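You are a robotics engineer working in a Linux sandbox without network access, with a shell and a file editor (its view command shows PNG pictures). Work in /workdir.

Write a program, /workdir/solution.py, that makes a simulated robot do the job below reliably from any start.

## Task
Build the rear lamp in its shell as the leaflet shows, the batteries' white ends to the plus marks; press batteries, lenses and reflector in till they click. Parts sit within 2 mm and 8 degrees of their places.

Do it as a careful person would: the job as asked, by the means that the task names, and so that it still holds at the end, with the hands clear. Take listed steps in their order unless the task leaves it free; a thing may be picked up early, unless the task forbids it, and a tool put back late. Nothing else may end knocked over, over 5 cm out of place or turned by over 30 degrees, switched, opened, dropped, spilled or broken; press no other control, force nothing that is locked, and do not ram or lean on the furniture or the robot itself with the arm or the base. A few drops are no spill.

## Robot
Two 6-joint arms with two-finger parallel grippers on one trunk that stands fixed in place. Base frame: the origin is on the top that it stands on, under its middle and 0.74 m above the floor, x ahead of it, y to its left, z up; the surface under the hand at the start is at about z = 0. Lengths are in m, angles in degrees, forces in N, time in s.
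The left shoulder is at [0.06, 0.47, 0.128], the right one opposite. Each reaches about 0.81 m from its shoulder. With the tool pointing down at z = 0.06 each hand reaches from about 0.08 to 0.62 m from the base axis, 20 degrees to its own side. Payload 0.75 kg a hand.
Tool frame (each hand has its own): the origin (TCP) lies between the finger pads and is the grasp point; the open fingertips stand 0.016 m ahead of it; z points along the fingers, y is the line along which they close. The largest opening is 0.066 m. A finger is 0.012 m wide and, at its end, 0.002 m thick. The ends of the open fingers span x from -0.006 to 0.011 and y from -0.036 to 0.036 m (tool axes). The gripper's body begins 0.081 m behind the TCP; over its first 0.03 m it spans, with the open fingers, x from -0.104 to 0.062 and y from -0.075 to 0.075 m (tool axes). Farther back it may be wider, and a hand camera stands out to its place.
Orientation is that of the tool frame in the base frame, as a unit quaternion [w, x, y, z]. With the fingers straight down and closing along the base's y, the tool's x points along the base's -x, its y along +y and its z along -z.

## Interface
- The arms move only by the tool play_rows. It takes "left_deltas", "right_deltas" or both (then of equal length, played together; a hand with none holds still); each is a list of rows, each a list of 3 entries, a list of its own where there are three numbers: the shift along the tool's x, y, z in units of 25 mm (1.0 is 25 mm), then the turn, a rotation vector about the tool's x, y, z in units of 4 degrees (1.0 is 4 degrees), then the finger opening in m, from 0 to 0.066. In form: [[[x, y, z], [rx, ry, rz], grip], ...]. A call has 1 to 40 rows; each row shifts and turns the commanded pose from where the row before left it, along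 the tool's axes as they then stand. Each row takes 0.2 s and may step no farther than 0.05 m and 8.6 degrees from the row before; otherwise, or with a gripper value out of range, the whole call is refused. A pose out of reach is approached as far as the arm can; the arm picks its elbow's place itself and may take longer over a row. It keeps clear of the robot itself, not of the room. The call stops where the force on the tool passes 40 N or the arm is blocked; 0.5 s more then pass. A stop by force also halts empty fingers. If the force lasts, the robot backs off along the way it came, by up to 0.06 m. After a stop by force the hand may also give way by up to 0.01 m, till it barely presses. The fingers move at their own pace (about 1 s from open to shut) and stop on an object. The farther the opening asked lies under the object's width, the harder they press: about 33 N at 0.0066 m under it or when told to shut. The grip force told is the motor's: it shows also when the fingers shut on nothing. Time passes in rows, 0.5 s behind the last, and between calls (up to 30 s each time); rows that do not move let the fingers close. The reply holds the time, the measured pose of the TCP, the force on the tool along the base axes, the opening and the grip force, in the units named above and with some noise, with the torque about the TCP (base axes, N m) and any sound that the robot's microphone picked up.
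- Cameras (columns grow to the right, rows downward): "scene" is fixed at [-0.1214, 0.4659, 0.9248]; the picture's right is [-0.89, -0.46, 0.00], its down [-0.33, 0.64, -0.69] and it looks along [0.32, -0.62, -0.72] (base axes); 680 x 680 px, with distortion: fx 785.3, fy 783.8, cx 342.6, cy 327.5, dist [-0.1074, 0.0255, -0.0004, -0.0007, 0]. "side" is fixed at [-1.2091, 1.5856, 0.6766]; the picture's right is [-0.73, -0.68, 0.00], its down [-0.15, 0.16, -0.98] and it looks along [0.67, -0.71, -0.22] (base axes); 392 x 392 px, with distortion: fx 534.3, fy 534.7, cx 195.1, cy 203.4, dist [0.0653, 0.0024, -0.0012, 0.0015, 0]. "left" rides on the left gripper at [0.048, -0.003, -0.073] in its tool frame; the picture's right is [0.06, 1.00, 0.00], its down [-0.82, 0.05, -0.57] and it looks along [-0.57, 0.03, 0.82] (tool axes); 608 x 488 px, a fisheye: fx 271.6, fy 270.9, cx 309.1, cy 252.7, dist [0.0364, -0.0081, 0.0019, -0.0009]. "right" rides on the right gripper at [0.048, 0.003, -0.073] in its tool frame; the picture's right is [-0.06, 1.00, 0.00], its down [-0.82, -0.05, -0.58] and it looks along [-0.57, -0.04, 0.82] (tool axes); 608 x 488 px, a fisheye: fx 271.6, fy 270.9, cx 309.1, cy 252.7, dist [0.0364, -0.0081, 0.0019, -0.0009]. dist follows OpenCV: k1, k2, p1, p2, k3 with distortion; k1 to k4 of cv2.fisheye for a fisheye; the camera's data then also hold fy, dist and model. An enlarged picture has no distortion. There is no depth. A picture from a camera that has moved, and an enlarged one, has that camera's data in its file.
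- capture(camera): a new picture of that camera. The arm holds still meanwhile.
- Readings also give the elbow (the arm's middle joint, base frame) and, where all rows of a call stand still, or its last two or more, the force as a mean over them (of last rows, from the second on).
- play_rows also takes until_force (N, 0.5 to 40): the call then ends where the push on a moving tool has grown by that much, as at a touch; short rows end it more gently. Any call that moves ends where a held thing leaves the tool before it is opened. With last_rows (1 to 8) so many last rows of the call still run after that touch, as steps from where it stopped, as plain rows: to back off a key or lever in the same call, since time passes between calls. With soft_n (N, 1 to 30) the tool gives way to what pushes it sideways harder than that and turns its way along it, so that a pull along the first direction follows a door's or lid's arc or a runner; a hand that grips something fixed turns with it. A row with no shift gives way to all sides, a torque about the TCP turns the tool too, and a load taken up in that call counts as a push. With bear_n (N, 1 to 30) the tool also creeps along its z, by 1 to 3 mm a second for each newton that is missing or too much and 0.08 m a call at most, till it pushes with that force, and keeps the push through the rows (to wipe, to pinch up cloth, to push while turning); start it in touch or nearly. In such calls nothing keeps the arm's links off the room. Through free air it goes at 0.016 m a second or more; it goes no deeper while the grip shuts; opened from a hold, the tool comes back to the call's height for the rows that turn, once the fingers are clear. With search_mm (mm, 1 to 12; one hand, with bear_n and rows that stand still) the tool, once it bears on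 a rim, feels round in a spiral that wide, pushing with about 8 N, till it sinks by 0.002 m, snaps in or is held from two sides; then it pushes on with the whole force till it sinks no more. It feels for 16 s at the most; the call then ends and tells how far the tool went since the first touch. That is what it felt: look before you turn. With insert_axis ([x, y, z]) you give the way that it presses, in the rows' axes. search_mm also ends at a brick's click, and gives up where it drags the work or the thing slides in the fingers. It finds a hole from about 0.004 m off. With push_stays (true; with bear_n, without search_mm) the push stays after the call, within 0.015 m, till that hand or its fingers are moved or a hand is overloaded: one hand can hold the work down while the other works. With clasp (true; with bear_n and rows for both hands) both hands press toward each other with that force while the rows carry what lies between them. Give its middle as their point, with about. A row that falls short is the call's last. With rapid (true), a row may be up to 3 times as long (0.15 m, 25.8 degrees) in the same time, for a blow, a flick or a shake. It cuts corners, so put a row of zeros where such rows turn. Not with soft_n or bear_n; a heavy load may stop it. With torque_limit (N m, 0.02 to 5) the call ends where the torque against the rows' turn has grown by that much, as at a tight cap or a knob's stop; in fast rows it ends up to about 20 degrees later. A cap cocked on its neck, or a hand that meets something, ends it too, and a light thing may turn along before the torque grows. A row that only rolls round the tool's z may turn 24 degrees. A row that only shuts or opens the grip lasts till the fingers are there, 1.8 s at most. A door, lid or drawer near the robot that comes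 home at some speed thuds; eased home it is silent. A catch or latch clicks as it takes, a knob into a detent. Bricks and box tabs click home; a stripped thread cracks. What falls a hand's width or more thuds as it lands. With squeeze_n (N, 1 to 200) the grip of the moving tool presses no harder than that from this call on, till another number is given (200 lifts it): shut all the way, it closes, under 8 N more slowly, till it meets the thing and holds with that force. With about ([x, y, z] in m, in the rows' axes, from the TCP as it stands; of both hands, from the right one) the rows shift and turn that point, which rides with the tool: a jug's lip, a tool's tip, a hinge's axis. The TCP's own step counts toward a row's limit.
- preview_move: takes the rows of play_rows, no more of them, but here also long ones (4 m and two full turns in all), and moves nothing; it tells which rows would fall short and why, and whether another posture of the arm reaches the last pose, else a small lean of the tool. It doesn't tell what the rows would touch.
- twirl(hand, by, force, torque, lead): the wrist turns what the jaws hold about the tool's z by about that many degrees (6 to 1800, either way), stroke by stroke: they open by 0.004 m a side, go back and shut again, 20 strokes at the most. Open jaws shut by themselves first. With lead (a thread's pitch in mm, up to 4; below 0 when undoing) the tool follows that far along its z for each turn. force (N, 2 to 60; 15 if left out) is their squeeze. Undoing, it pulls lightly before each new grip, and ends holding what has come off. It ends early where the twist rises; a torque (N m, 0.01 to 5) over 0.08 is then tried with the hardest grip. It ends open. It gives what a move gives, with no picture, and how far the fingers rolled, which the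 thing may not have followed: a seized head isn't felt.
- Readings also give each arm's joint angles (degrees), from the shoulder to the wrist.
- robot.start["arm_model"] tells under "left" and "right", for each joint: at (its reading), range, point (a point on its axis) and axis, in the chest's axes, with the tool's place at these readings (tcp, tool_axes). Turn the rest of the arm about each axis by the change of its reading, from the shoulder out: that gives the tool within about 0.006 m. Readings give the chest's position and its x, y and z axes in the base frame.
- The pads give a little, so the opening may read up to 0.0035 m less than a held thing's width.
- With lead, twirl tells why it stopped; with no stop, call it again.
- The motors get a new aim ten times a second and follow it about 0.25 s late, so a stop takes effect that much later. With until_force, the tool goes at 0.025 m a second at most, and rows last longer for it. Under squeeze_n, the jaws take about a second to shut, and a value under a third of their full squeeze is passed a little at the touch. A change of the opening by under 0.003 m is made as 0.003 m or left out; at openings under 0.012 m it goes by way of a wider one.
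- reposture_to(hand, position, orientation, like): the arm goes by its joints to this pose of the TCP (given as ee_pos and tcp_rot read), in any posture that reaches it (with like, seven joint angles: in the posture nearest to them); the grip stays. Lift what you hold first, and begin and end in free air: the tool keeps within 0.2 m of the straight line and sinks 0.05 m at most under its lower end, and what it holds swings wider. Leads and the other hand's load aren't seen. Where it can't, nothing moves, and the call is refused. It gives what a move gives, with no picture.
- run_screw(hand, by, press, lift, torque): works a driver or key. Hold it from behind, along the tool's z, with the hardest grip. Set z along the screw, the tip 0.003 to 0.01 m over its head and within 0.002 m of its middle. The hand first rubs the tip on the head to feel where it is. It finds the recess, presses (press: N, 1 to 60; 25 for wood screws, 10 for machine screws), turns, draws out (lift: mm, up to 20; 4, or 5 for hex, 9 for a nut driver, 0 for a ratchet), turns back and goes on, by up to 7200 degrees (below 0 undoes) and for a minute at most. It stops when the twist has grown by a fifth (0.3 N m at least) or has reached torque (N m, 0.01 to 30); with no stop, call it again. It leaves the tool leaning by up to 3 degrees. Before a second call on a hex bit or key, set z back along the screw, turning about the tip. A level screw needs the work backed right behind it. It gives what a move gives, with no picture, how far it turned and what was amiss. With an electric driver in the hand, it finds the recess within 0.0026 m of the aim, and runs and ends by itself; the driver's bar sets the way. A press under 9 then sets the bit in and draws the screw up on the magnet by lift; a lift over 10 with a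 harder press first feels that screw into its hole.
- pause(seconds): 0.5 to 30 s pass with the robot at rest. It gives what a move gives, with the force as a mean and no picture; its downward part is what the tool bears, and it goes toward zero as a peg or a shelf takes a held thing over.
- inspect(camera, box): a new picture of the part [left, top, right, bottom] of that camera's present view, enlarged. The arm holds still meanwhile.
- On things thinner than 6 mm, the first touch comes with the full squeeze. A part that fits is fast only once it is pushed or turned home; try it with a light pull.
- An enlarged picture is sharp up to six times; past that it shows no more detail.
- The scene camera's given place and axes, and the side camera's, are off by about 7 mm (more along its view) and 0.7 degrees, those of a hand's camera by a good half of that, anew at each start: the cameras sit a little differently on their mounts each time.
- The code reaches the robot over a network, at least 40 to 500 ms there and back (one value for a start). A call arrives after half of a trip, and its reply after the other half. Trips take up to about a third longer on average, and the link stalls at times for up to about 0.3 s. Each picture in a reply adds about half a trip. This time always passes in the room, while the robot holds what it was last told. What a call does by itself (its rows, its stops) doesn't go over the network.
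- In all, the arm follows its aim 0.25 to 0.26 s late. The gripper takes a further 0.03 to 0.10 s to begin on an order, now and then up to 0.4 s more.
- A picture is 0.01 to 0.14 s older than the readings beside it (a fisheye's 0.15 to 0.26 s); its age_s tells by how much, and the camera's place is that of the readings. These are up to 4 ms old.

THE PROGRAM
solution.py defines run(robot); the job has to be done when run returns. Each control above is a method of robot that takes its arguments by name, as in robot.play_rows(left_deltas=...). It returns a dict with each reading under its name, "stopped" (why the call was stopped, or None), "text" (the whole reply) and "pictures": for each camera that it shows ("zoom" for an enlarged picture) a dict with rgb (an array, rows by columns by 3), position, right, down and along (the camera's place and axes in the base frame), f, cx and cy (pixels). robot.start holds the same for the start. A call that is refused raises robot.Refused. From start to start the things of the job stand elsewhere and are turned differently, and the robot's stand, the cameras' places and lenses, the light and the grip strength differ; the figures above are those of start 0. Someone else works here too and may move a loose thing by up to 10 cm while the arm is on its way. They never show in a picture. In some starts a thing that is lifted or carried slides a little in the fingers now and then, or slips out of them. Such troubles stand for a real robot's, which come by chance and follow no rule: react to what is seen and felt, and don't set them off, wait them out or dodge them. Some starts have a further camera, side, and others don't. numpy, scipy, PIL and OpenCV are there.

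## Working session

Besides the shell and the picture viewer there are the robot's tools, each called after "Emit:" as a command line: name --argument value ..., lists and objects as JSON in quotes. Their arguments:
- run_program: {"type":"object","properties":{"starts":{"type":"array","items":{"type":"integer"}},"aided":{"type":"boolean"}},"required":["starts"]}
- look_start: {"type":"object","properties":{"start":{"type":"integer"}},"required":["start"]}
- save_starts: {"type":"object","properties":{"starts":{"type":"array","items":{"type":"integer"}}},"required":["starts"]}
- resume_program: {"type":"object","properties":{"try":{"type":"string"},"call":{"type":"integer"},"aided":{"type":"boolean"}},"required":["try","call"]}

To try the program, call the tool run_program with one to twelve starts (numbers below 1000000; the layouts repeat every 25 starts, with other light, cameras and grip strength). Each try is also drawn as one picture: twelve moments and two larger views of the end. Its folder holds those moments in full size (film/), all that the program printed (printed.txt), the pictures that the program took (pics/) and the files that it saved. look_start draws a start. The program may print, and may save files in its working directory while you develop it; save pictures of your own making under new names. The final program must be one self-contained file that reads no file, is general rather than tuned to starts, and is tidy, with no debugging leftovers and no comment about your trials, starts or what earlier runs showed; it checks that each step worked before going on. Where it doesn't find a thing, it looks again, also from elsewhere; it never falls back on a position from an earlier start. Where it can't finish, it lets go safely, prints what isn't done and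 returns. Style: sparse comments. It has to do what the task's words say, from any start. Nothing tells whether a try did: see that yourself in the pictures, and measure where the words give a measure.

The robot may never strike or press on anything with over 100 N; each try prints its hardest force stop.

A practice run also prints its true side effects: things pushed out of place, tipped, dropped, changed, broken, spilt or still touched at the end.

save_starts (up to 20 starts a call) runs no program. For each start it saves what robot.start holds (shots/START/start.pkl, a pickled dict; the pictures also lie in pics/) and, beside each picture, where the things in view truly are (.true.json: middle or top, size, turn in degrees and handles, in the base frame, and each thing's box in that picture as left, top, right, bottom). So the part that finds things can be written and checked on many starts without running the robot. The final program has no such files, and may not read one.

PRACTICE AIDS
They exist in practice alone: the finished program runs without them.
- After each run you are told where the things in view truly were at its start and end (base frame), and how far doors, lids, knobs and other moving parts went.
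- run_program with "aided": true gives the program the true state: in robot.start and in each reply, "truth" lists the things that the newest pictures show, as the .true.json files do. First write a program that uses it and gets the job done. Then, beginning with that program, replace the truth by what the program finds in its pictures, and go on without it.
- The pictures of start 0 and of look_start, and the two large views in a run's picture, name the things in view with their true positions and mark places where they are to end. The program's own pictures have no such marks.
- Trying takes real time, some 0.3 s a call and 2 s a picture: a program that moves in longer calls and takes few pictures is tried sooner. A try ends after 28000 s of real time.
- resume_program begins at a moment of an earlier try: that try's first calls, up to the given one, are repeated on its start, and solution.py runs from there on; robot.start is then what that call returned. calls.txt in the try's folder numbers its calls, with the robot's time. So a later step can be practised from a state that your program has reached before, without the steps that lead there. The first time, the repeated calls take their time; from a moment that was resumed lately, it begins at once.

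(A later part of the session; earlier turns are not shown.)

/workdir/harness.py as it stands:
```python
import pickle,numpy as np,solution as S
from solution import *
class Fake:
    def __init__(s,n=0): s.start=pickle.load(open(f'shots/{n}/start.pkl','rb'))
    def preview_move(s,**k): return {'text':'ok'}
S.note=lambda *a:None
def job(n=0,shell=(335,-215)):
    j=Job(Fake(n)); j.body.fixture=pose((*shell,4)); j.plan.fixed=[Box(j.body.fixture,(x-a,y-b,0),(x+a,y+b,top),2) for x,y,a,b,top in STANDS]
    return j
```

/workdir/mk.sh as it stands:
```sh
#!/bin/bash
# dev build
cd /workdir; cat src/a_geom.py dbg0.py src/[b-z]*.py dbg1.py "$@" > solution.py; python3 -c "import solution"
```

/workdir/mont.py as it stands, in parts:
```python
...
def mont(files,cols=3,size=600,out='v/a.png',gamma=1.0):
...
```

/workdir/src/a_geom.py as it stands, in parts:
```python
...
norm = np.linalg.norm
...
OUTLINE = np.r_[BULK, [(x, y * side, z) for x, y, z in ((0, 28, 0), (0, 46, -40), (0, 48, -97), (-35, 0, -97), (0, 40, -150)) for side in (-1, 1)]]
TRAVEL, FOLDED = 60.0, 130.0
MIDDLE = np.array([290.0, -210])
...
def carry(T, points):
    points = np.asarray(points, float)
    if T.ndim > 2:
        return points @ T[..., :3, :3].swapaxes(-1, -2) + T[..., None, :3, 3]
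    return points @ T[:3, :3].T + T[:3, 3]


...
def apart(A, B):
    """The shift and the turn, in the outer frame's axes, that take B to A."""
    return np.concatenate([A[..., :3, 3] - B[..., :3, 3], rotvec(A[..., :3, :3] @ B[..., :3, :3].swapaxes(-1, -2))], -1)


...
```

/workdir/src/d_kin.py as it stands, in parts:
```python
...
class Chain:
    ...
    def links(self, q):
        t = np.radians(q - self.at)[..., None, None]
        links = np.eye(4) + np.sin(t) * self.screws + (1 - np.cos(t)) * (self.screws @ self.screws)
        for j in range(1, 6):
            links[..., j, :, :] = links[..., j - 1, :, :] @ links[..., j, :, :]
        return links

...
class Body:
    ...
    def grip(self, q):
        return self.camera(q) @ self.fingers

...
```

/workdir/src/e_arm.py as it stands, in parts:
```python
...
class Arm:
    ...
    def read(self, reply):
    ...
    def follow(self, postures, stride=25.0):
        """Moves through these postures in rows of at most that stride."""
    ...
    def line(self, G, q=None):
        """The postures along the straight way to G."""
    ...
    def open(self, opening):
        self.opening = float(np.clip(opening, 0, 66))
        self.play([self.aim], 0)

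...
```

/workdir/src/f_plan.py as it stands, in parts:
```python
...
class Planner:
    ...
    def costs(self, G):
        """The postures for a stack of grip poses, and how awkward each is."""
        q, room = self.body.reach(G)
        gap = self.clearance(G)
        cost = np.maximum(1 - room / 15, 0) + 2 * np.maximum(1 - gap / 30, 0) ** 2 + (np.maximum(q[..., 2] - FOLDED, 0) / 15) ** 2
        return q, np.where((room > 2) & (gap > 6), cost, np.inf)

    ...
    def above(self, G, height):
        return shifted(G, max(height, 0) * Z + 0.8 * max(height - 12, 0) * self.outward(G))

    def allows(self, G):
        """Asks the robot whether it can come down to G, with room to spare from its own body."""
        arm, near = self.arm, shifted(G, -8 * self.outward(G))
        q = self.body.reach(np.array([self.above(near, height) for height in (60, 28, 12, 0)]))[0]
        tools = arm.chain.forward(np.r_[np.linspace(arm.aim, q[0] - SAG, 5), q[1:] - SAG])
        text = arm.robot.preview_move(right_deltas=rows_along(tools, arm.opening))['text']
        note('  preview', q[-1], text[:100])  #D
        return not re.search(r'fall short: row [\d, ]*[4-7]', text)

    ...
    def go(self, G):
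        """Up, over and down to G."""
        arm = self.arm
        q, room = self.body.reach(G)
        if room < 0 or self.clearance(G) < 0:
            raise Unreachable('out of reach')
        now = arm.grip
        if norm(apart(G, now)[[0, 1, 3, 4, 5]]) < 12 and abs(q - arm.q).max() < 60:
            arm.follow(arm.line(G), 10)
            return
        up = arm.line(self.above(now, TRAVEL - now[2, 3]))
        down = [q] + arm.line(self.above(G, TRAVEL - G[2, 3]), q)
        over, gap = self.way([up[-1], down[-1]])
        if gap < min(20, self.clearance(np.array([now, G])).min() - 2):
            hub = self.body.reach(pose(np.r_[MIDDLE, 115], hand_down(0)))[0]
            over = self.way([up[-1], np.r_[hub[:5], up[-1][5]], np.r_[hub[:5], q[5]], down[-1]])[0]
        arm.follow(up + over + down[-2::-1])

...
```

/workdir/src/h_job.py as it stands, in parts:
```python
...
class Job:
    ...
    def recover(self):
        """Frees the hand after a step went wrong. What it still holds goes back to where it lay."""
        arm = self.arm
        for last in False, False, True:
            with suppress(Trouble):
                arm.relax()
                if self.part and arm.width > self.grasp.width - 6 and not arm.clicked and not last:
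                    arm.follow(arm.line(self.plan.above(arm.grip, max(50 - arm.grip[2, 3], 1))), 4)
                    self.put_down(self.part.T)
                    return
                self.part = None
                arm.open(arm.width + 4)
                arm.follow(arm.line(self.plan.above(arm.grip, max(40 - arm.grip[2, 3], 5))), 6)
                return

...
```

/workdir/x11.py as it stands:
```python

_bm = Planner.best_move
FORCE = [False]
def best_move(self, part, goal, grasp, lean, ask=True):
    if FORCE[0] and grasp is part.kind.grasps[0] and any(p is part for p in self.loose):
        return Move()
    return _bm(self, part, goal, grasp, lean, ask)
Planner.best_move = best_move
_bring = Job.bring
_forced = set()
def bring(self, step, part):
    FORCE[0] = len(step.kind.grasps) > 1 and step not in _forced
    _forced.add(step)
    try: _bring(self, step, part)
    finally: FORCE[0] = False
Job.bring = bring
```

View /workdir/runs/032_start1/film.png

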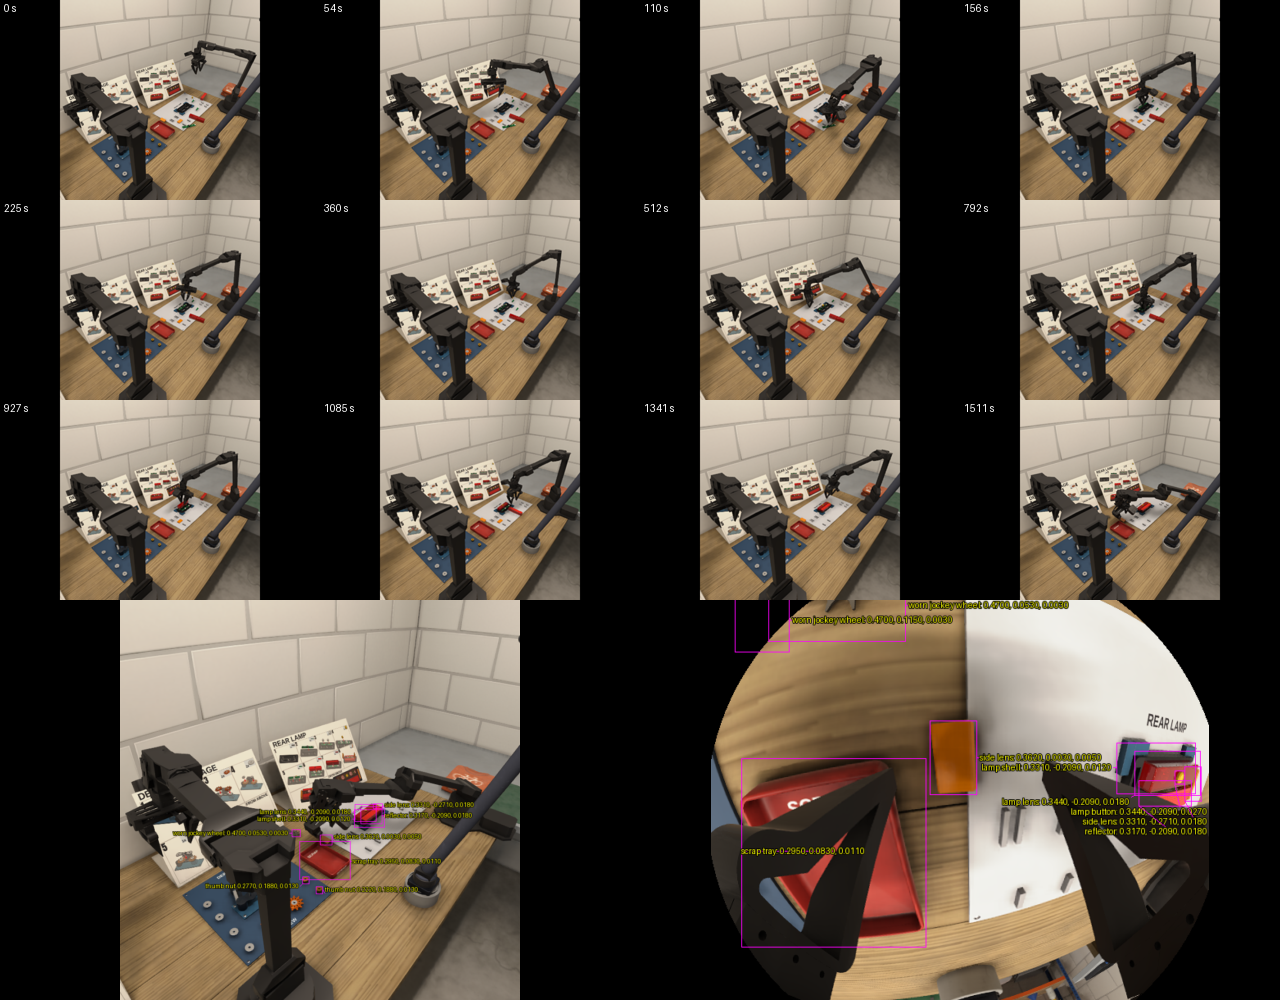

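```bash
cd /workdir; cat > u45.py <<'E'
import glob,re,numpy as np
R=[]
for f in sorted(glob.glob('runs/0[23]*/log.txt')):
    if f[5:8]<'022': continue
    q=None; n=0; last=None
    for l in open(f):
        if 'preview' in l and 'every row' in l:
            m=re.search(r'\[([^\]]*)\]',l)
            if m and len(m.group(1).split())==6: q=np.array(m.group(1).split(),float)
        if '  over' in l: n=0
        if '  at ' in l: n+=1; last=np.array(re.search(r'\[([^\]]*)\]',l).group(1).split(),float)
        if '  width' in l and q is not None:
            w=np.array(re.search(r'\[([^\]]*)\]',l).group(1).split(),float)
            R.append((q[2],n,abs(last[:3]).max(),abs(w[:3]).max(),f[5:-8],l[:3])); q=None
R.sort()
for r in R[:28]: print('%.0f n%d %.1f %.1f %s %s'%r)
for a in range(30,150,15):
    s=[r for r in R if a<=r[0]<a+15]
    if s: print(a,len(s),np.mean([r[1] for r in s]).round(1),np.max([r[2] for r in s]),np.max([r[3] for r in s]))
E
python3 u45.py; python3 - <<'E'
from harness import *
j=job(1); c=j.arm.chain
print(c.points.round(), c.limits)
for q2 in (0,5,10,15,18,25,30,40,50,60):
    q=np.array([0,50,q2,0,90,0.]); L=c.links(q); w=carry(L[3],c.points[4]); print(q2, norm(w-c.points[1]).round(1))
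E
```

```text
31 n1 0.6 1.0 031_start14 188
33 n1 1.9 1.4 032_start14 154
39 n6 1.6 2.1 031_start8  29
40 n6 6.2 3.5 032_start1 172
41 n6 1.5 4.2 031_start1 200
41 n4 0.3 0.6 032_start10  41
54 n1 0.9 1.7 032_start14  40
57 n1 0.5 1.0 031_start14  40
66 n5 0.6 1.3 032_start10 159
68 n2 0.6 0.6 032_start10 164
69 n3 0.2 0.6 032_start7  20
72 n2 0.7 0.5 031_start14 197
72 n4 0.7 1.0 031_start14 219
72 n2 0.6 0.8 032_start14 177
73 n1 0.8 0.8 032_start7 173
73 n2 0.6 0.8 032_start1 160
77 n6 1.3 1.5 032_start14 114
77 n6 1.0 1.0 031_start14 114
82 n1 0.8 2.5 032_start7  29
82 n1 0.9 1.1 032_start1  78
85 n2 0.8 1.8 032_start14  29
85 n4 0.7 1.2 031_start14  29
86 n3 0.7 0.9 032_start7  51
86 n2 0.3 0.9 031_start6 103
89 n3 0.6 0.7 031_start8 175
89 n1 0.7 0.8 032_start10 182
90 n2 0.5 0.5 031_start8 152
90 n1 1.5 0.7 031_start1 183
30 6 4.0 6.24 4.16
45 2 1.0 0.86 1.69
60 8 2.6 0.75 1.26
75 11 2.8 1.32 2.5
90 19 2.1 1.54 1.45
105 24 1.9 0.97 3.52
120 72 2.0 2.07 3.19
135 45 2.6 2.04 3.17
[[  60. -470.   80.]
 [  60. -470.  128.]
 [  61. -470.  434.]
 [ 245. -394.  456.]
 [ 337. -357.  468.]
 [ 336. -357.  363.]] [[-175.  175.]
 [-104.   70.]
 [   2.  178.]
 [-175.  175.]
 [-105.  126.]
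 [-175.  175.]]
0 603.1
5 605.1
10 605.9
15 605.6
18 604.9
25 601.6
30 597.9
40 587.0
50 571.6
60 551.9
```

```bash
cd /workdir; python3 - <<'E'
p='src/a_geom.py'; s=open(p).read()
s=s.replace("TRAVEL, FOLDED = 60.0, 130.0","TRAVEL, STRETCHED, FOLDED = 60.0, 55.0, 130.0")
open(p,'w').write(s)
p='src/f_plan.py'; s=open(p).read()
s=s.replace('''        cost = np.maximum(1 - room / 15, 0) + 2 * np.maximum(1 - gap / 30, 0) ** 2 + (np.maximum(q[..., 2] - FOLDED, 0) / 15) ** 2
''','''        elbow = q[..., 2] - np.clip(q[..., 2], STRETCHED, FOLDED)
        cost = np.maximum(1 - room / 15, 0) + 2 * np.maximum(1 - gap / 30, 0) ** 2 + (elbow / 15) ** 2
''')
s=s.replace('''    def allows(self, G):''','''    def rise(self, q, height):
        """The postures from q up to that height. A stretched arm gets there by its shoulder."""
        G = self.body.grip(q)
        if q[2] > STRETCHED:
            with suppress(Unreachable):
                return self.arm.line(self.above(G, height - G[2, 3]), q)
        return [q - (0, max(height - G[2, 3], 0) / 9, 0, 0, 0, 0)]

    def allows(self, G):''')
s=s.replace('''        up = arm.line(self.above(now, TRAVEL - now[2, 3]))
        down = [q] + arm.line(self.above(G, TRAVEL - G[2, 3]), q)
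''','''        up, down = self.rise(arm.q, TRAVEL), [q] + self.rise(q, TRAVEL)
''')
s=s.replace('''        if norm(apart(G, now)[[0, 1, 3, 4, 5]]) < 12 and abs(q - arm.q).max() < 60:
            arm.follow(arm.line(G), 10)
''','''        if norm(apart(G, now)[[0, 1, 3, 4, 5]]) < 12 and abs(q - arm.q).max() < 60:
            arm.follow(arm.line(G), 10)
''')
open(p,'w').write(s)
p='src/h_job.py'; s=open(p).read()
s=s.replace("arm.follow(arm.line(self.plan.above(arm.grip, max(50 - arm.grip[2, 3], 1))), 4)","arm.follow(self.plan.rise(arm.q, 50), 4)")
s=s.replace("arm.follow(arm.line(self.plan.above(arm.grip, max(40 - arm.grip[2, 3], 5))), 6)","arm.follow(self.plan.rise(arm.q, 45), 6)")
open(p,'w').write(s)
E
./mk.sh; python3 - <<'E'
from harness import *
j=job(1)
q=np.array([62,56.2,40.3,-10,90,-117.7]); print(j.body.grip(q)[:3,3], j.body.grip(j.plan.rise(q,60)[-1])[:3,3])
E
cat u43.py
```

```text
[357.86   3.82   0.58] [362.99  13.48  65.62]
from harness import *
from multiprocessing import Pool
j=job(14,(333,-212))
xs=np.arange(540,0,-30); ys=np.arange(150,-590,-30)
def cell(a):
    ki,x,y=a; kind=KINDS[ki]
    if np.hypot(x,y)<80 or np.hypot(x-60,y+470)<115: return ' '
    if abs(x-333)<50 and abs(y+212)<90: return 'S'
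    yaws=range(0,360 if kind is BOARD else 180,30) if kind not in (CUP,BUTTON) else [0]
    bad=0
    for yaw in yaws:
        p=Part(kind,resting(kind,kind.rests[0],np.array([x,y,0.]),yaw))
        bad+=not any(np.isfinite(j.plan.hold_costs(p,g,52,True)[1].min()) for g in kind.grasps)
    return '.' if not bad else '#' if bad==len(yaws) else str(int(np.ceil(9*bad/len(yaws))))
with Pool(8) as P:
    maps={}
    for ki in (0,2,3,4,6):
        r=P.map(cell,[(ki,x,y) for x in xs for y in ys]); maps[ki]=np.array(r).reshape(len(xs),-1)
print('y from',ys[0],'to',ys[-1],[KINDS[k].name for k in maps])
for i,x in enumerate(xs): print('%4d '%x+' | '.join(''.join(m[i]) for m in maps.values()))
```

```bash
cd /workdir; ls runs | tail -40 | tr '\n' ' '; ls runs/032_start1 | head -20 | tr '\n' ' '; ls runs/032_start1/pics | head -8; cat mont.py
```

```text
021_start5 021_start6 021_start7 021_start8 021_start9 022_start0 023_start0 023_start3 024_start0 024_start3 025_start2 025_start6 025_start7 026_start2 026_start7 027_start2 027_start4 027_start7 027_start9 028_start10 028_start11 028_start2 028_start5 029_start0 029_start1 029_start12 029_start13 029_start14 029_start3 029_start6 029_start8 030_start8 031_start1 031_start14 031_start6 031_start8 032_start1 032_start10 032_start14 032_start7 calls.txt film film.png held021.pkl held023.pkl held025.pkl held026.pkl held120.pkl held121.pkl held131.pkl held133.pkl held135.pkl held136.pkl held141.pkl held142.pkl held145.pkl held147.pkl held149.pkl held150.pkl kin.npy 000_left.json
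000_left.png
000_right.json
000_right.png
000_scene.json
000_scene.png
000_side.json
000_side.png
import cv2,numpy as np,sys,glob
def mont(files,cols=3,size=600,out='v/a.png',gamma=1.0):
    ims=[]
    for f in files:
        im=cv2.imread(f) if isinstance(f,str) else f
        s=size/max(im.shape[:2]); im=cv2.resize(im,None,fx=s,fy=s,interpolation=cv2.INTER_AREA if s<1 else cv2.INTER_CUBIC)
        if gamma!=1: im=(255*(im/255.)**gamma).astype(np.uint8)
        c=np.zeros((size,size,3),np.uint8); c[:im.shape[0],:im.shape[1]]=im[:size,:size]
        if isinstance(f,str): cv2.putText(c,f.split('/')[-1][:-4],(3,14),0,0.5,(255,0,255),1)
        ims.append(c)
    while len(ims)%cols: ims.append(np.zeros_like(ims[0]))
    cv2.imwrite(out,np.vstack([np.hstack(ims[i:i+cols]) for i in range(0,len(ims),cols)]))
if __name__=='__main__':
    mont(sys.argv[4:],int(sys.argv[2]),int(sys.argv[3]),sys.argv[1])
```

```bash
cd /workdir; ls runs/032_start1/pics | sed -n 9,14p; python3 - <<'E'
import glob,cv2,numpy as np
from mont import mont
ims=[]
for r in ['029_start0','032_start1','028_start2','029_start3','027_start4','028_start5','031_start6','032_start7','031_start8','027_start9','032_start10','028_start11','029_start12','029_start13','032_start14']:
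    fs=sorted(glob.glob(f'runs/{r}/pics/*zoom*.png'))
    im=cv2.imread(fs[1]); im=(255*(im/255.)**0.7).astype(np.uint8); h=len(im)
    im=im[int(h*.1):int(h*.9),int(h*.1):int(h*.9)].copy()
    cv2.putText(im,r[4:],(5,25),0,0.8,(255,0,255),2); ims.append(im)
mont(ims,4,420)
E
```

```text
002_zoom.json
002_zoom.png
005_zoom.json
005_zoom.png
007_zoom.json
007_zoom.png
```

View /workdir/v/a.png

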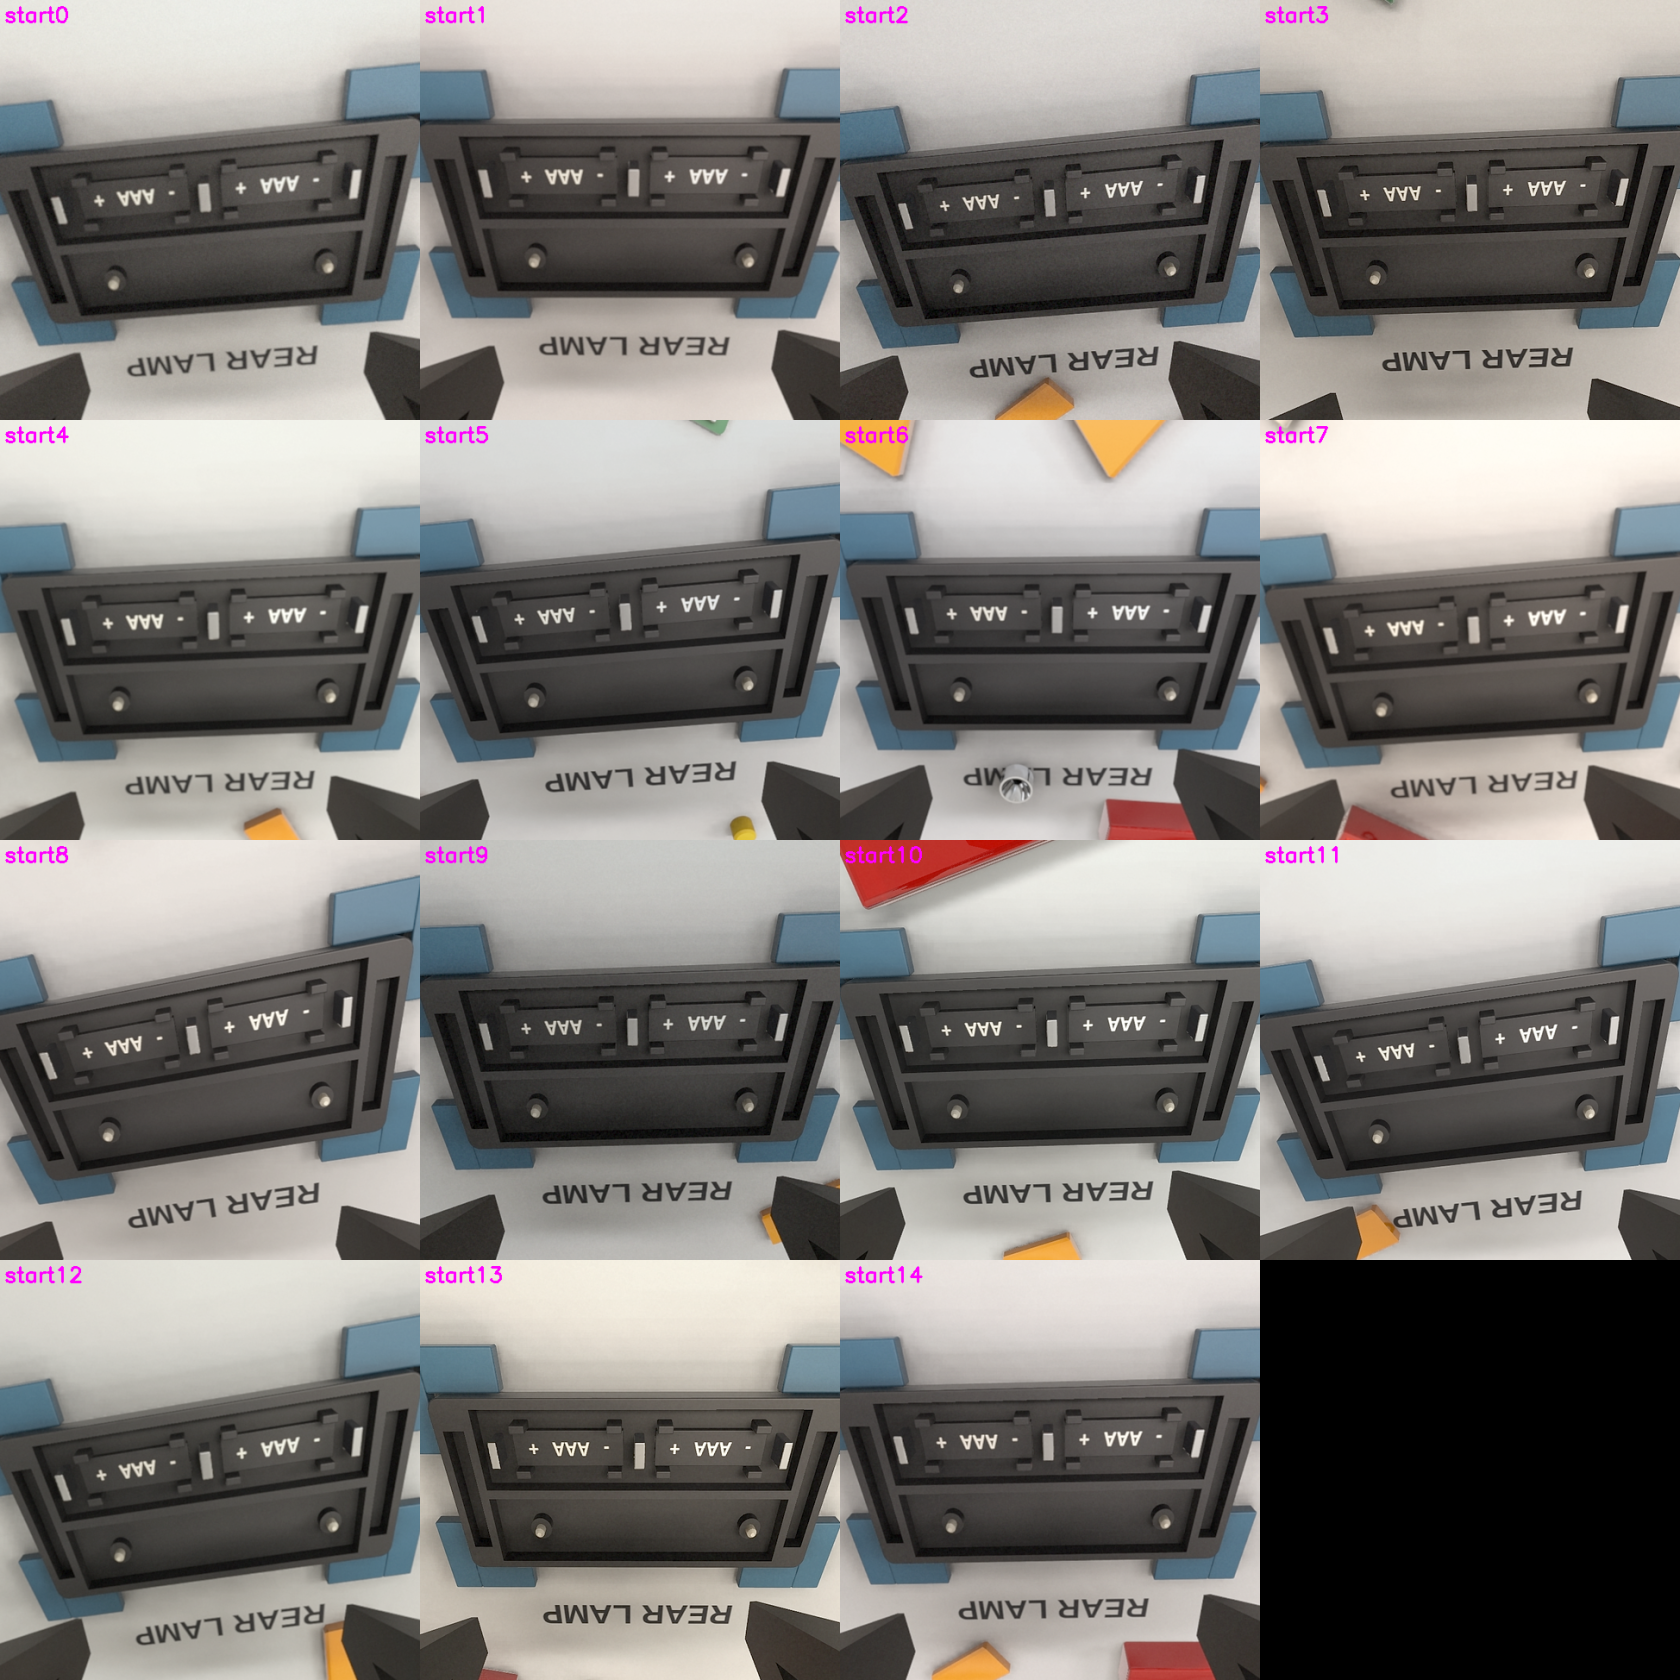

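```bash
cd /workdir; ./mk.sh x11.py
```

```text
(no output)
```

Emit:
run_program --starts '[1,26,39,33]' --aided true

```text
start 1: the program ran to its end; ended at 1895 s after 887 calls; force stops 0; side effects: none; picture: runs/033_start1/film.png
truly, at the start (base frame, m): circuit board middle [0.19, -0.066, 0.01], turned -119.0 degrees; mirror cup middle [0.458, -0.4, 0.009], turned 3.0 degrees; mirror cup middle [0.389, -0.328, 0.009], turned 46.0 degrees; lamp button middle [0.367, -0.384, 0.01], turned 140.0 degrees; battery middle [0.334, -0.344, 0.009], turned -82.0 degrees; side lens middle [0.36, 0.001, 0.006], turned 90.0 degrees; battery middle [0.249, -0.269, 0.009], turned -81.0 degrees; side lens middle [0.264, -0.064, 0.007], turned 0.0 degrees; lamp lens middle [0.19, -0.161, 0.015], turned -168.0 degrees; reflector middle [0.301, -0.459, 0.013], turned 100.0 degrees; lamp shell middle [0.33, -0.21, 0.012], turned -90.0 degrees; new jockey wheel middle [0.238, 0.355, 0.015], turned -90.0 degrees; leaflet middle [0.614, -0.245, 0.133], turned -95.0 degrees; cage plate middle [0.44, 0.222, 0.014], turned -90.0 degrees; new jockey wheel middle [0.238, 0.27, 0.015], turned -90.0 degrees; leaflet middle [0.629, 0.25, 0.133], turned -90.0 degrees
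truly, at the end (base frame, m): circuit board middle [0.344, -0.21, 0.018], turned -90.0 degrees; mirror cup middle [0.344, -0.232, 0.019], turned 122.0 degrees; mirror cup middle [0.344, -0.188, 0.019], turned -179.0 degrees; lamp button middle [0.344, -0.21, 0.027], turned 50.0 degrees; battery middle [0.317, -0.234, 0.016], turned -90.0 degrees; side lens middle [0.331, -0.148, 0.018], turned 90.0 degrees; battery middle [0.317, -0.185, 0.016], turned -90.0 degrees; side lens middle [0.331, -0.271, 0.018], turned -90.0 degrees; lamp lens middle [0.344, -0.209, 0.018], turned -90.0 degrees; reflector middle [0.317, -0.209, 0.018], turned 90.0 degrees; lamp shell middle [0.331, -0.209, 0.012], turned -90.0 degrees; leaflet middle [0.614, -0.245, 0.133], turned -95.0 degrees; new jockey wheel middle [0.238, 0.355, 0.015], turned -90.0 degrees; scrap tray middle [0.295, 0.082, 0.011], turned -90.0 degrees; worn jockey wheel middle [0.47, 0.053, 0.003], turned -90.0 degrees; cage plate middle [0.44, 0.222, 0.014], turned -90.0 degrees
Trying again: something is in the way of the fingers.
Trying again: something is in the way of the fingers.
Trying again: something is in the way of the fingers.
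The rear lamp is built.

start 26: the program ran to its end; ended at 1360 s after 743 calls; force stops 0; side effects: none; picture: runs/033_start26/film.png
truly, at the start (base frame, m): circuit board middle [0.189, -0.067, 0.01], turned -119.0 degrees; mirror cup middle [0.458, -0.401, 0.009], turned 3.0 degrees; mirror cup middle [0.389, -0.329, 0.009], turned 46.0 degrees; lamp button middle [0.367, -0.384, 0.01], turned 140.0 degrees; battery middle [0.334, -0.344, 0.009], turned -82.0 degrees; side lens middle [0.36, 0.001, 0.006], turned 90.0 degrees; battery middle [0.249, -0.269, 0.009], turned -81.0 degrees; side lens middle [0.264, -0.064, 0.007], turned 0.0 degrees; lamp lens middle [0.19, -0.161, 0.015], turned -168.0 degrees; reflector middle [0.3, -0.459, 0.013], turned 100.0 degrees; scrap tray middle [0.295, 0.082, 0.011], turned -90.0 degrees; thumb nut middle [0.277, 0.188, 0.013], turned -90.0 degrees; worn jockey wheel middle [0.47, 0.053, 0.003], turned -90.0 degrees; lamp shell middle [0.33, -0.21, 0.012], turned -90.0 degrees; thumb nut middle [0.222, 0.188, 0.013], turned -90.0 degrees; worn jockey wheel middle [0.47, 0.115, 0.003], turned -90.0 degrees
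truly, at the end (base frame, m): circuit board middle [0.344, -0.209, 0.018], turned -90.0 degrees; mirror cup middle [0.345, -0.187, 0.019], turned 77.0 degrees; mirror cup middle [0.345, -0.231, 0.019], turned -30.0 degrees; lamp button middle [0.344, -0.209, 0.027], turned -86.0 degrees; battery middle [0.317, -0.185, 0.016], turned -90.0 degrees; side lens middle [0.33, -0.148, 0.018], turned 90.0 degrees; battery middle [0.317, -0.234, 0.016], turned -90.0 degrees; side lens middle [0.33, -0.271, 0.018], turned -90.0 degrees; lamp lens middle [0.344, -0.21, 0.018], turned -90.0 degrees; reflector middle [0.317, -0.21, 0.018], turned -90.0 degrees; lamp shell middle [0.33, -0.21, 0.012], turned -90.0 degrees; new jockey wheel middle [0.238, 0.355, 0.015], turned -90.0 degrees; new jockey wheel middle [0.238, 0.27, 0.015], turned -90.0 degrees; leaflet middle [0.613, -0.245, 0.133], turned -95.0 degrees; scrap tray middle [0.295, 0.082, 0.011], turned -90.0 degrees; thumb nut middle [0.277, 0.188, 0.013], turned -90.0 degrees
The rear lamp is built.

start 39: the program ran to its end; ended at 1306 s after 785 calls; force stops 0; side effects: none; picture: runs/033_start39/film.png
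truly, at the start (base frame, m): circuit board middle [0.103, -0.235, 0.006], turned 113.0 degrees; mirror cup middle [0.291, 0.001, 0.007], turned -57.0 degrees; mirror cup middle [0.265, -0.042, 0.009], turned -126.0 degrees; lamp button middle [0.249, -0.187, 0.01], turned -27.0 degrees; battery middle [0.346, -0.347, 0.009], turned -98.0 degrees; side lens middle [0.428, -0.255, 0.007], turned 33.0 degrees; battery middle [0.313, -0.341, 0.009], turned -84.0 degrees; side lens middle [0.508, -0.003, 0.003], turned 78.0 degrees; lamp lens middle [0.423, -0.118, 0.015], turned -91.0 degrees; reflector middle [0.296, -0.085, 0.015], turned -180.0 degrees; scrap tray middle [0.295, 0.082, 0.011], turned -90.0 degrees; thumb nut middle [0.277, 0.188, 0.013], turned -90.0 degrees; worn jockey wheel middle [0.47, 0.053, 0.003], turned -90.0 degrees; lamp shell middle [0.33, -0.21, 0.012], turned -90.0 degrees; thumb nut middle [0.222, 0.188, 0.013], turned -90.0 degrees; worn jockey wheel middle [0.47, 0.115, 0.003], turned -90.0 degrees
truly, at the end (base frame, m): circuit board middle [0.344, -0.209, 0.018], turned -90.0 degrees; mirror cup middle [0.345, -0.187, 0.019], turned -43.0 degrees; mirror cup middle [0.345, -0.231, 0.019], turned -157.0 degrees; lamp button middle [0.344, -0.209, 0.027], turned -27.0 degrees; battery middle [0.317, -0.234, 0.017], turned -90.0 degrees; side lens middle [0.331, -0.148, 0.018], turned 90.0 degrees; battery middle [0.317, -0.185, 0.016], turned -90.0 degrees; side lens middle [0.331, -0.271, 0.018], turned -90.0 degrees; lamp lens middle [0.344, -0.209, 0.018], turned -90.0 degrees; reflector middle [0.317, -0.209, 0.018], turned -90.0 degrees; lamp shell middle [0.331, -0.209, 0.012], turned -90.0 degrees; new jockey wheel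 middle [0.238, 0.355, 0.015], turned -90.0 degrees; new jockey wheel middle [0.238, 0.27, 0.015], turned -90.0 degrees; leaflet middle [0.594, -0.269, 0.133], turned -92.0 degrees; thumb nut middle [0.277, 0.188, 0.013], turned -90.0 degrees; scrap tray middle [0.296, 0.082, 0.011], turned -89.0 degrees
Trying again: something is in the way of the fingers.
The rear lamp is built.

start 33: the program ran to its end; ended at 1281 s after 735 calls; force stops 0; side effects: none; picture: runs/033_start33/film.png
truly, at the start (base frame, m): circuit board middle [0.106, -0.172, 0.006], turned 168.0 degrees; mirror cup middle [0.229, -0.358, 0.009], turned 55.0 degrees; mirror cup middle [0.396, 0.071, 0.005], turned -45.0 degrees; lamp button middle [0.255, -0.097, 0.01], turned 28.0 degrees; battery middle [0.237, -0.292, 0.009], turned -89.0 degrees; side lens middle [0.251, -0.216, 0.007], turned 19.0 degrees; battery middle [0.278, -0.367, 0.009], turned -90.0 degrees; side lens middle [0.131, -0.05, 0.003], turned -120.0 degrees; lamp lens middle [0.425, -0.38, 0.015], turned 81.0 degrees; reflector middle [0.108, -0.312, 0.011], turned 114.0 degrees; scrap tray middle [0.295, 0.082, 0.011], turned -90.0 degrees; lamp shell middle [0.33, -0.21, 0.012], turned -90.0 degrees; thumb nut middle [0.277, 0.188, 0.013], turned -90.0 degrees; worn jockey wheel middle [0.47, 0.053, 0.003], turned -90.0 degrees; thumb nut middle [0.222, 0.188, 0.013], turned -90.0 degrees; worn jockey wheel middle [0.47, 0.115, 0.003], turned -90.0 degrees
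truly, at the end (base frame, m): circuit board middle [0.345, -0.209, 0.018], turned -90.0 degrees; mirror cup middle [0.345, -0.187, 0.019], turned -78.0 degrees; mirror cup middle [0.345, -0.231, 0.019], turned -15.0 degrees; lamp button middle [0.345, -0.209, 0.027], turned -14.0 degrees; battery middle [0.317, -0.234, 0.017], turned -90.0 degrees; side lens middle [0.331, -0.271, 0.018], turned -90.0 degrees; battery middle [0.317, -0.185, 0.016], turned -90.0 degrees; side lens middle [0.331, -0.148, 0.018], turned 90.0 degrees; lamp lens middle [0.344, -0.209, 0.018], turned 90.0 degrees; reflector middle [0.317, -0.209, 0.018], turned -90.0 degrees; lamp shell middle [0.331, -0.209, 0.012], turned -90.0 degrees; new jockey wheel middle [0.238, 0.355, 0.015], turned -90.0 degrees; new jockey wheel middle [0.238, 0.27, 0.015], turned -90.0 degrees; leaflet middle [0.613, -0.219, 0.133], turned -87.0 degrees; thumb nut middle [0.277, 0.188, 0.013], turned -90.0 degrees; scrap tray middle [0.295, 0.082, 0.011], turned -90.0 degrees
The rear lamp is built.
```

```bash
cd /workdir; python3 lg.py 033 | sed 's/ pv!//g; s/ pv//g' | cut -c1-2200
```

```text
== 033_start1
........ ? |  19 circuit board c0.92 t6. o.78 w10.7.. e0.8. ? |  28 mirror cup c0.09 t5. o.74 w14.4.. e0.1.. ? |  39 mirror cup c0.00 t0. o.78 w14.4.. e0.1.. ? |  50 button c0.00 t0. o.72 w10.4.... e0.1.. x ? ? |  66 battery cinf tFa restage 2.27 0.00 o.76 w43.3.... ? ? ? |  79 battery c0.01 t2. o.57 w9.20.. snap. x ? |  96 battery cinf tFa restage 2.46 0.00 o.72 !! 97 something is in the way of the fingers!! ? ? |  99 battery c0.01 t0. o.60 !!100 something is in the way of the fingers!! ? ? | 102 battery c7.96 t12 restage 7.96 0.00 o.71 !!103 something is in the way of the fingers!! ? | 104 battery c10.83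 t21 restage 7.37 0.00 o.69 w43.3.... ? ? | 116 battery c0.01 t2. o.58 w9.20.. snap..... ? | 132 lamp lens cinf tFa restage 1.46 0.00 o.58 w22.9.... ? | 143 lamp lens c0.19 t1. o.65 w22.9.. e0.4 snap. ? | 152 reflector cinf tFa restage 2.48 0.00 o.65 w22.6 ? | 156 reflector c0.12 t2. o.69 w22.9.... e0.5. snap. ? ? | 171 side lens cinf tFa restage 1.49 5.12 o.72 w20.7 ? ? | 176 side lens c5.24 t45 o.65 w38.1.. e0.8. snap. ? | 188 side lens cinf tFa restage 3.81 4.93 o.76 w20.7 ? ? | 193 side lens c5.08 t45 o.65 w38.1.. e0.6.. snap. END 1891.10.
   shell [0.56 0.66 0.77] fitted [0.58 0.64 0.72] held [0.39 0.58 0.72] fingers ['0.92'] low 317
== 033_start26
........ ? |  19 circuit board c2.55 t19 o.75 w10.8.. e0.4. ? |  28 mirror cup c0.01 t0. o.80 w13.7.. e0.0.. ? |  39 mirror cup c0.09 t4. o.81 w14.4.. e0.1.. ? |  50 button c0.00 t0. o.77 w10.1.... e0.0.. ? ? |  66 battery cinf tFa restage 2.43 0.01 o.57 w43.4.... ? |  77 battery c0.03 t3. o.53 w9.10.. snap. ? ? |  87 battery cinf tFa restage 2.22 0.01 o.77 w43.4.... ? ? |  99 battery c0.01 t1. o.51 w9.10.. snap..... ? | 115 lamp lens cinf tFa restage 1.47 0.01 o.64 w22.8.... ? | 126 lamp lens c0.20 t1. o.64 w23.0.. e0.5 snap. ? | 135 reflector cinf tFa restage 2.54 0.01 o.56 w23.0 ? | 139 reflector c0.07 t2. o.71 w23.0.. e1.3. snap. ? ? | 150 side lens cinf tFa restage 1.46 5.13 o.75 w20.9 ? ? ? | 156 side lens c5.34 t45 o.66 w38.4.. e0.7. snap. ? | 168 side lens cinf tFa restage 4.17 5.02 o.73 w20.9 ? ? | 173 side lens c5.11 t45 o.70 w38.4.. e0.5. snap. END 1357.00.
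   shell [0.56 0.65 0.76] fitted [0.65 0.65 0.7 ] held [0.51 0.6  0.69] fingers ['0.93'] low 266
== 033_start33
........ ? |  19 circuit board c1.11 t1. o.80 w10.9.. e0.2. ? |  28 mirror cup c1.38 t18 o.78 w14.3.. e0.0.. ? |  39 mirror cup c1.00 t10 o.84 w13.8.. e0.1.. ? |  50 button c0.01 t0. o.84 w10.4.. e0.1.. ? ? |  62 battery cinf tFa restage 2.39 0.01 o.61 w43.3.... ? ? |  74 battery c0.01 t1. o.50 w9.20.. snap. ? |  83 battery cinf tFa restage 5.52 0.01 o.64 w43.3.... ? ? |  95 battery c0.02 t1. o.66 w9.20.. e0.7 snap..... ? | 112 lamp lens cinf tFa restage 1.42 0.01 o.66 w23.0.... ? | 123 lamp lens c0.08 t0. o.68 w23.0.. e0.8 snap. ? | 132 reflector cinf tFa restage 2.90 0.01 o.63 w23.0 ? | 136 reflector c0.16 t2. o.71 w23.0.. e0.3. snap. ? | 146 side lens cinf tFa restage 1.42 5.15 o.79 w20.7 ? | 150 side lens c5.19 t44 o.78 w38.2.. e0.4. snap. ? ? ? ? | 165 side lens cinf tFa restage 1.46 5.15 o.81 w20.7 ? ? | 170 side lens c5.20 t45 o.81 w38.2.. e0.5. snap. END 1278.70.
   shell [0.59 0.67 0.76] fitted [0.65 0.67 0.73] held [0.55 0.64 0.75] fingers ['0.91'] low 260
== 033_start39
........ ? |  19 circuit board c0.44 t10 o.77 w10.8.. e0.4. ? |  28 mirror cup c0.01 t0. o.79 w13.9.. e0.1.. ? |  39 mirror cup c0.35 t9. o.79 w14.2.. e0.2.. ? |  50 button c0.00 t0. o.78 w10.4.... e0.1.. ? |  65 battery cinf tFa restage 2.29 0.02 o.77 w43.4.... ? ? |  77 battery c0.02 t1. o.62 w9.10.. snap. ? |  86 battery cinf tFa restage 2.32 0.02 o.82 w43.3.... ? ? |  98 battery c0.02 t1. o.41 w9.10.. snap..... ? | 114 lamp lens cinf tFa restage 1.44 0.02 o.62 w22.8.... ? | 125 lamp lens c0.10 t0. o.69 w23.0.. e0.6 snap. ? | 134 reflector cinf tFa restage 1.51 0.02 o.69 w23.2 ? | 138 reflector c0.03 t1. o.73 w23.0... e0.5. snap. ? | 150 side lens cinf tFa restage 8.94 4.99 o.79 !!151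 something is in the way of the fingers!! ? | 152 side lens cinf t90 restage 35.22 4.99 o.80 w20.6 ? ? | 157 side lens c5.15 t45 o.70 w38.2.. e0.5. snap. ? ? | 170 side lens cinf tFa restage 1.49 5.24 o.78 w20.8 ? | 174 side lens c5.46 t44 o.69 w38.2.. e0.5.. snap. END 1303.20.
   shell [0.58 0.67 0.79] fitted [0.67 0.68 0.73] held [0.56 0.62 0.74] fingers ['0.93'] low 296
```

```bash
cd /workdir; awk '$1>=86 && $1<=105' runs/033_start1/log.txt | grep -v "SLID\| low" | cut -c1-200; echo; awk '$1>=150 && $1<=154' runs/033_start39/log.txt | grep -v "SLID\| low" | cut -c1-200; python3 mont.py v/a.png 4 420 runs/033_start1/o{087,096,097,098,100,101,103,105}.jpg runs/033_start39/o{150,151,152,153}.jpg
```

```text
 86   shell 0.84 [ 0.33  0.24 -0.11 -0.11  0.09  0.04]
 87   fitted 0.78 [ 0.05 -0.18  0.37 -0.55  0.   -1.1 ] battery
 87   fitted 0.78 [ 0.02 -0.19  0.44 -0.8   0.   -1.21] battery
 87   ways []
 95   saw lamp lens [ 188.69 -163.48   13.54] 0.62
 95   saw lamp lens [ 296.31 -461.33   12.2 ] 0.11
 95   saw reflector [ 296.07 -461.13   13.47] 0.59
 95   saw reflector [274.63  45.01  14.89] 0.38
 95   saw reflector [ 186.26 -163.64   16.61] 0.19
 95   saw reflector [350.73  63.33  17.59] 0.17
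 95   saw reflector [307.93 109.54  14.18] 0.12
 95   saw side lens [263.57 -66.38   5.38] 0.72
 95   saw side lens [359.51  -1.11   3.71] 0.51
 95   saw battery [ 287.34 -227.76    7.88] 0.73
 96   ways [(0.18, [0.1, -1.0, 0.1]), (0.07, [-0.1, 1.0, -0.0])]
 96 battery [ 288.26 -227.58    9.23] cost inf tilt False
 96   preview [  48.47    9.36  120.74   -1.55   50.63 -134.2 ] every row is in reach
 96   restage 2.46 0.00 [[354.0, -350.0, 5.0], [401.0, -352.0, 5.0], [403.0, -75.0, 5.0]]
 97   over 0.72 [ 0.38 -0.24  0.67 -0.17  0.06  1.47]
 97   at [-1.84 -1.38 -6.89 -0.38  0.51  0.65] [-2.8 -1.2 19. ]
 97 TROUBLE something is in the way of the fingers
 98   ways [(0.22, [0.1, -1.0, 0.1]), (0.12, [-0.1, 1.0, -0.0])]
 99   ways [(0.49, [0.1, -1.0, -0.0]), (0.2, [-0.1, 1.0, -0.0])]
 99   preview [ 47.16   8.88 121.23   1.27  48.21 -47.51] every row is in reach
 99 battery [ 288.6  -227.08    9.84] cost 0.01 tilt 0.11
100   over 0.60 [-0.09 -0.64 -0.45 -1.5  -0.19  0.1 ]
100   at [-0.6  -1.17 -8.4  -0.06  0.19  0.33] [-5.3 -3.6 24.8]
100 TROUBLE something is in the way of the fingers
101   ways [(0.08, [0.1, -1.0, -0.0]), (0.03, [-0.1, 1.0, 0.1])]
102   ways [(0.31, [0.1, -1.0, 0.0]), (0.12, [-0.1, 1.0, 0.0])]
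102   preview [ 37.78   4.44 128.98  17.96  40.2  110.33] every row is in reach
102 battery [ 288.76 -227.44    9.97] cost 7.96 tilt 12.84
102   preview [ 37.78   4.44 128.98  17.96  40.2  110.33] every row is in reach
102   restage 7.96 0.00 [[236.0, -293.0, 5.0], [396.0, -355.0, 5.0], [404.0, -76.0, 5.0]]
103   over 0.71 [-0.35 -0.1  -0.47  0.04 -0.02 -0.72]
103   at [-1.15 -0.29 -9.44 -0.37  0.46  0.11] [-6.7 -9.3 29.6]
103 TROUBLE something is in the way of the fingers
104   ways [(0.13, [0.1, -1.0, 0.0]), (-0.01, [-0.1, 1.0, -0.0])]
104   preview [ 56.65  19.86 108.13 -13.48  67.52 -30.44] every row is in reach
104 battery [ 288.26 -227.35    9.03] cost 10.83 tilt 21.26
104   preview [ 55.87  18.97 108.98 -13.57  67.85 148.85] every row is in reach
104   preview [ 55.87  18.97 108.98 -13.57  67.85 148.85] every row is in reach
104   preview [ 56.65  19.86 108.13 -13.48  67.52 -30.44] every row is in reach
104   preview [  49.73    6.7   124.85   -4.52   44.34 -130.83] every row is in reach
104   restage 7.37 0.00 [[321.0, -369.0, 5.0], [401.0, -353.0, 5.0], [402.0, -75.0, 5.0]]
105   over 0.69 [ 0.36 -0.12  0.44 -1.72 -0.19  1.04]
105   at [ 0.14 -0.27 -1.27 -0.21 -0.07 -0.07] [ 1.6 -0.1  3.3]
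105   at [ 0.06  0.18 -0.24  0.22  0.09 -0.03] [-3.9 -3.9  6.1]
105   width 43.30 32.60 [ 0.51 -0.46 -0.02  0.2   0.16 -0.11]

150   ways [(0.33, [-0.2, -1.0, 0.0]), (0.17, [0.2, 1.0, -0.1]), (-0.12, [-0.0, 0.0, 1.0])]
150 side lens [516.55  -8.87   3.76] cost inf tilt False
150   preview [ 56.86  62.69  36.12 -37.95  72.76 -99.  ] every row is in reach
150   preview [ 56.86  62.69  36.12 -37.95  72.76 -99.  ] every row is in reach
150   restage 8.94 4.99 [[247.0, -214.0, 5.0], [410.0, -357.0, 5.0], [413.0, -76.0, 5.0]]
151   over 0.79 [-0.59  0.18 -0.33  0.65 -0.31  0.14]
151   at [ 0.01 -0.6  -1.63  0.12 -0.23 -0.14] [ -7.9 -10.1   5.7]
151   at [-0.59 -3.05 -2.23 -0.34  0.12 -0.72] [ 9.1 16.   3.4]
151   at [-0.53 -1.09 -2.68 -0.39  0.4  -0.04] [ 7.  11.  10.9]
151 TROUBLE something is in the way of the fingers
152   ways [(0.31, [-0.2, -1.0, 0.0]), (0.15, [0.2, 1.0, -0.0]), (-0.15, [-0.0, 0.0, 1.0])]
152 side lens [516.27  -8.91   3.76] cost inf tilt 90.19
152   preview [ 56.81  61.46  38.62 -38.22  70.98 -97.53] every row is in reach
152   restage 35.22 4.99 [[249.0, -192.0, 5.0], [410.0, -356.0, 5.0], [412.0, -75.0, 5.0]]
153   over 0.80 [ 0.23  0.12 -0.06 -0.04 -0.19  0.02]
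153   at [ 0.77 -0.1  -1.96  0.02 -0.1  -0.12] [-4.1 -5.3  6.7]
153   at [-0.57 -2.86 -2.35  0.15  0.05 -0.99] [4.7 6.3 7.6]
153   at [-0.96 -0.69 -2.65 -0.84  0.37  0.64] [ 7.8 10.9 -1.8]
153   at [-1.05 -0.28 -2.44 -0.86  0.36  0.74] [ 5.4 10.5  7.5]
153   at [-0.63  0.41 -1.8  -0.73  0.18  0.85] [-5.3 -9.8  6.1]
153   at [-1.12 -0.48 -2.33 -0.69  0.26  0.44] [-1.1 -1.3  9. ]
153   width 20.60 33.30 [-1.12 -0.59 -2.34 -0.64  0.25  0.35]
154   held 0.78 [-0.14 -0.02  0.21  0.11  0.25 -0.19]
154   held 0.78 [-0.14 -0.02  0.22  0.11  0.29 -0.19]
154   held 0.78 [-0.15 -0.02  0.22  0.11  0.3  -0.19]
```

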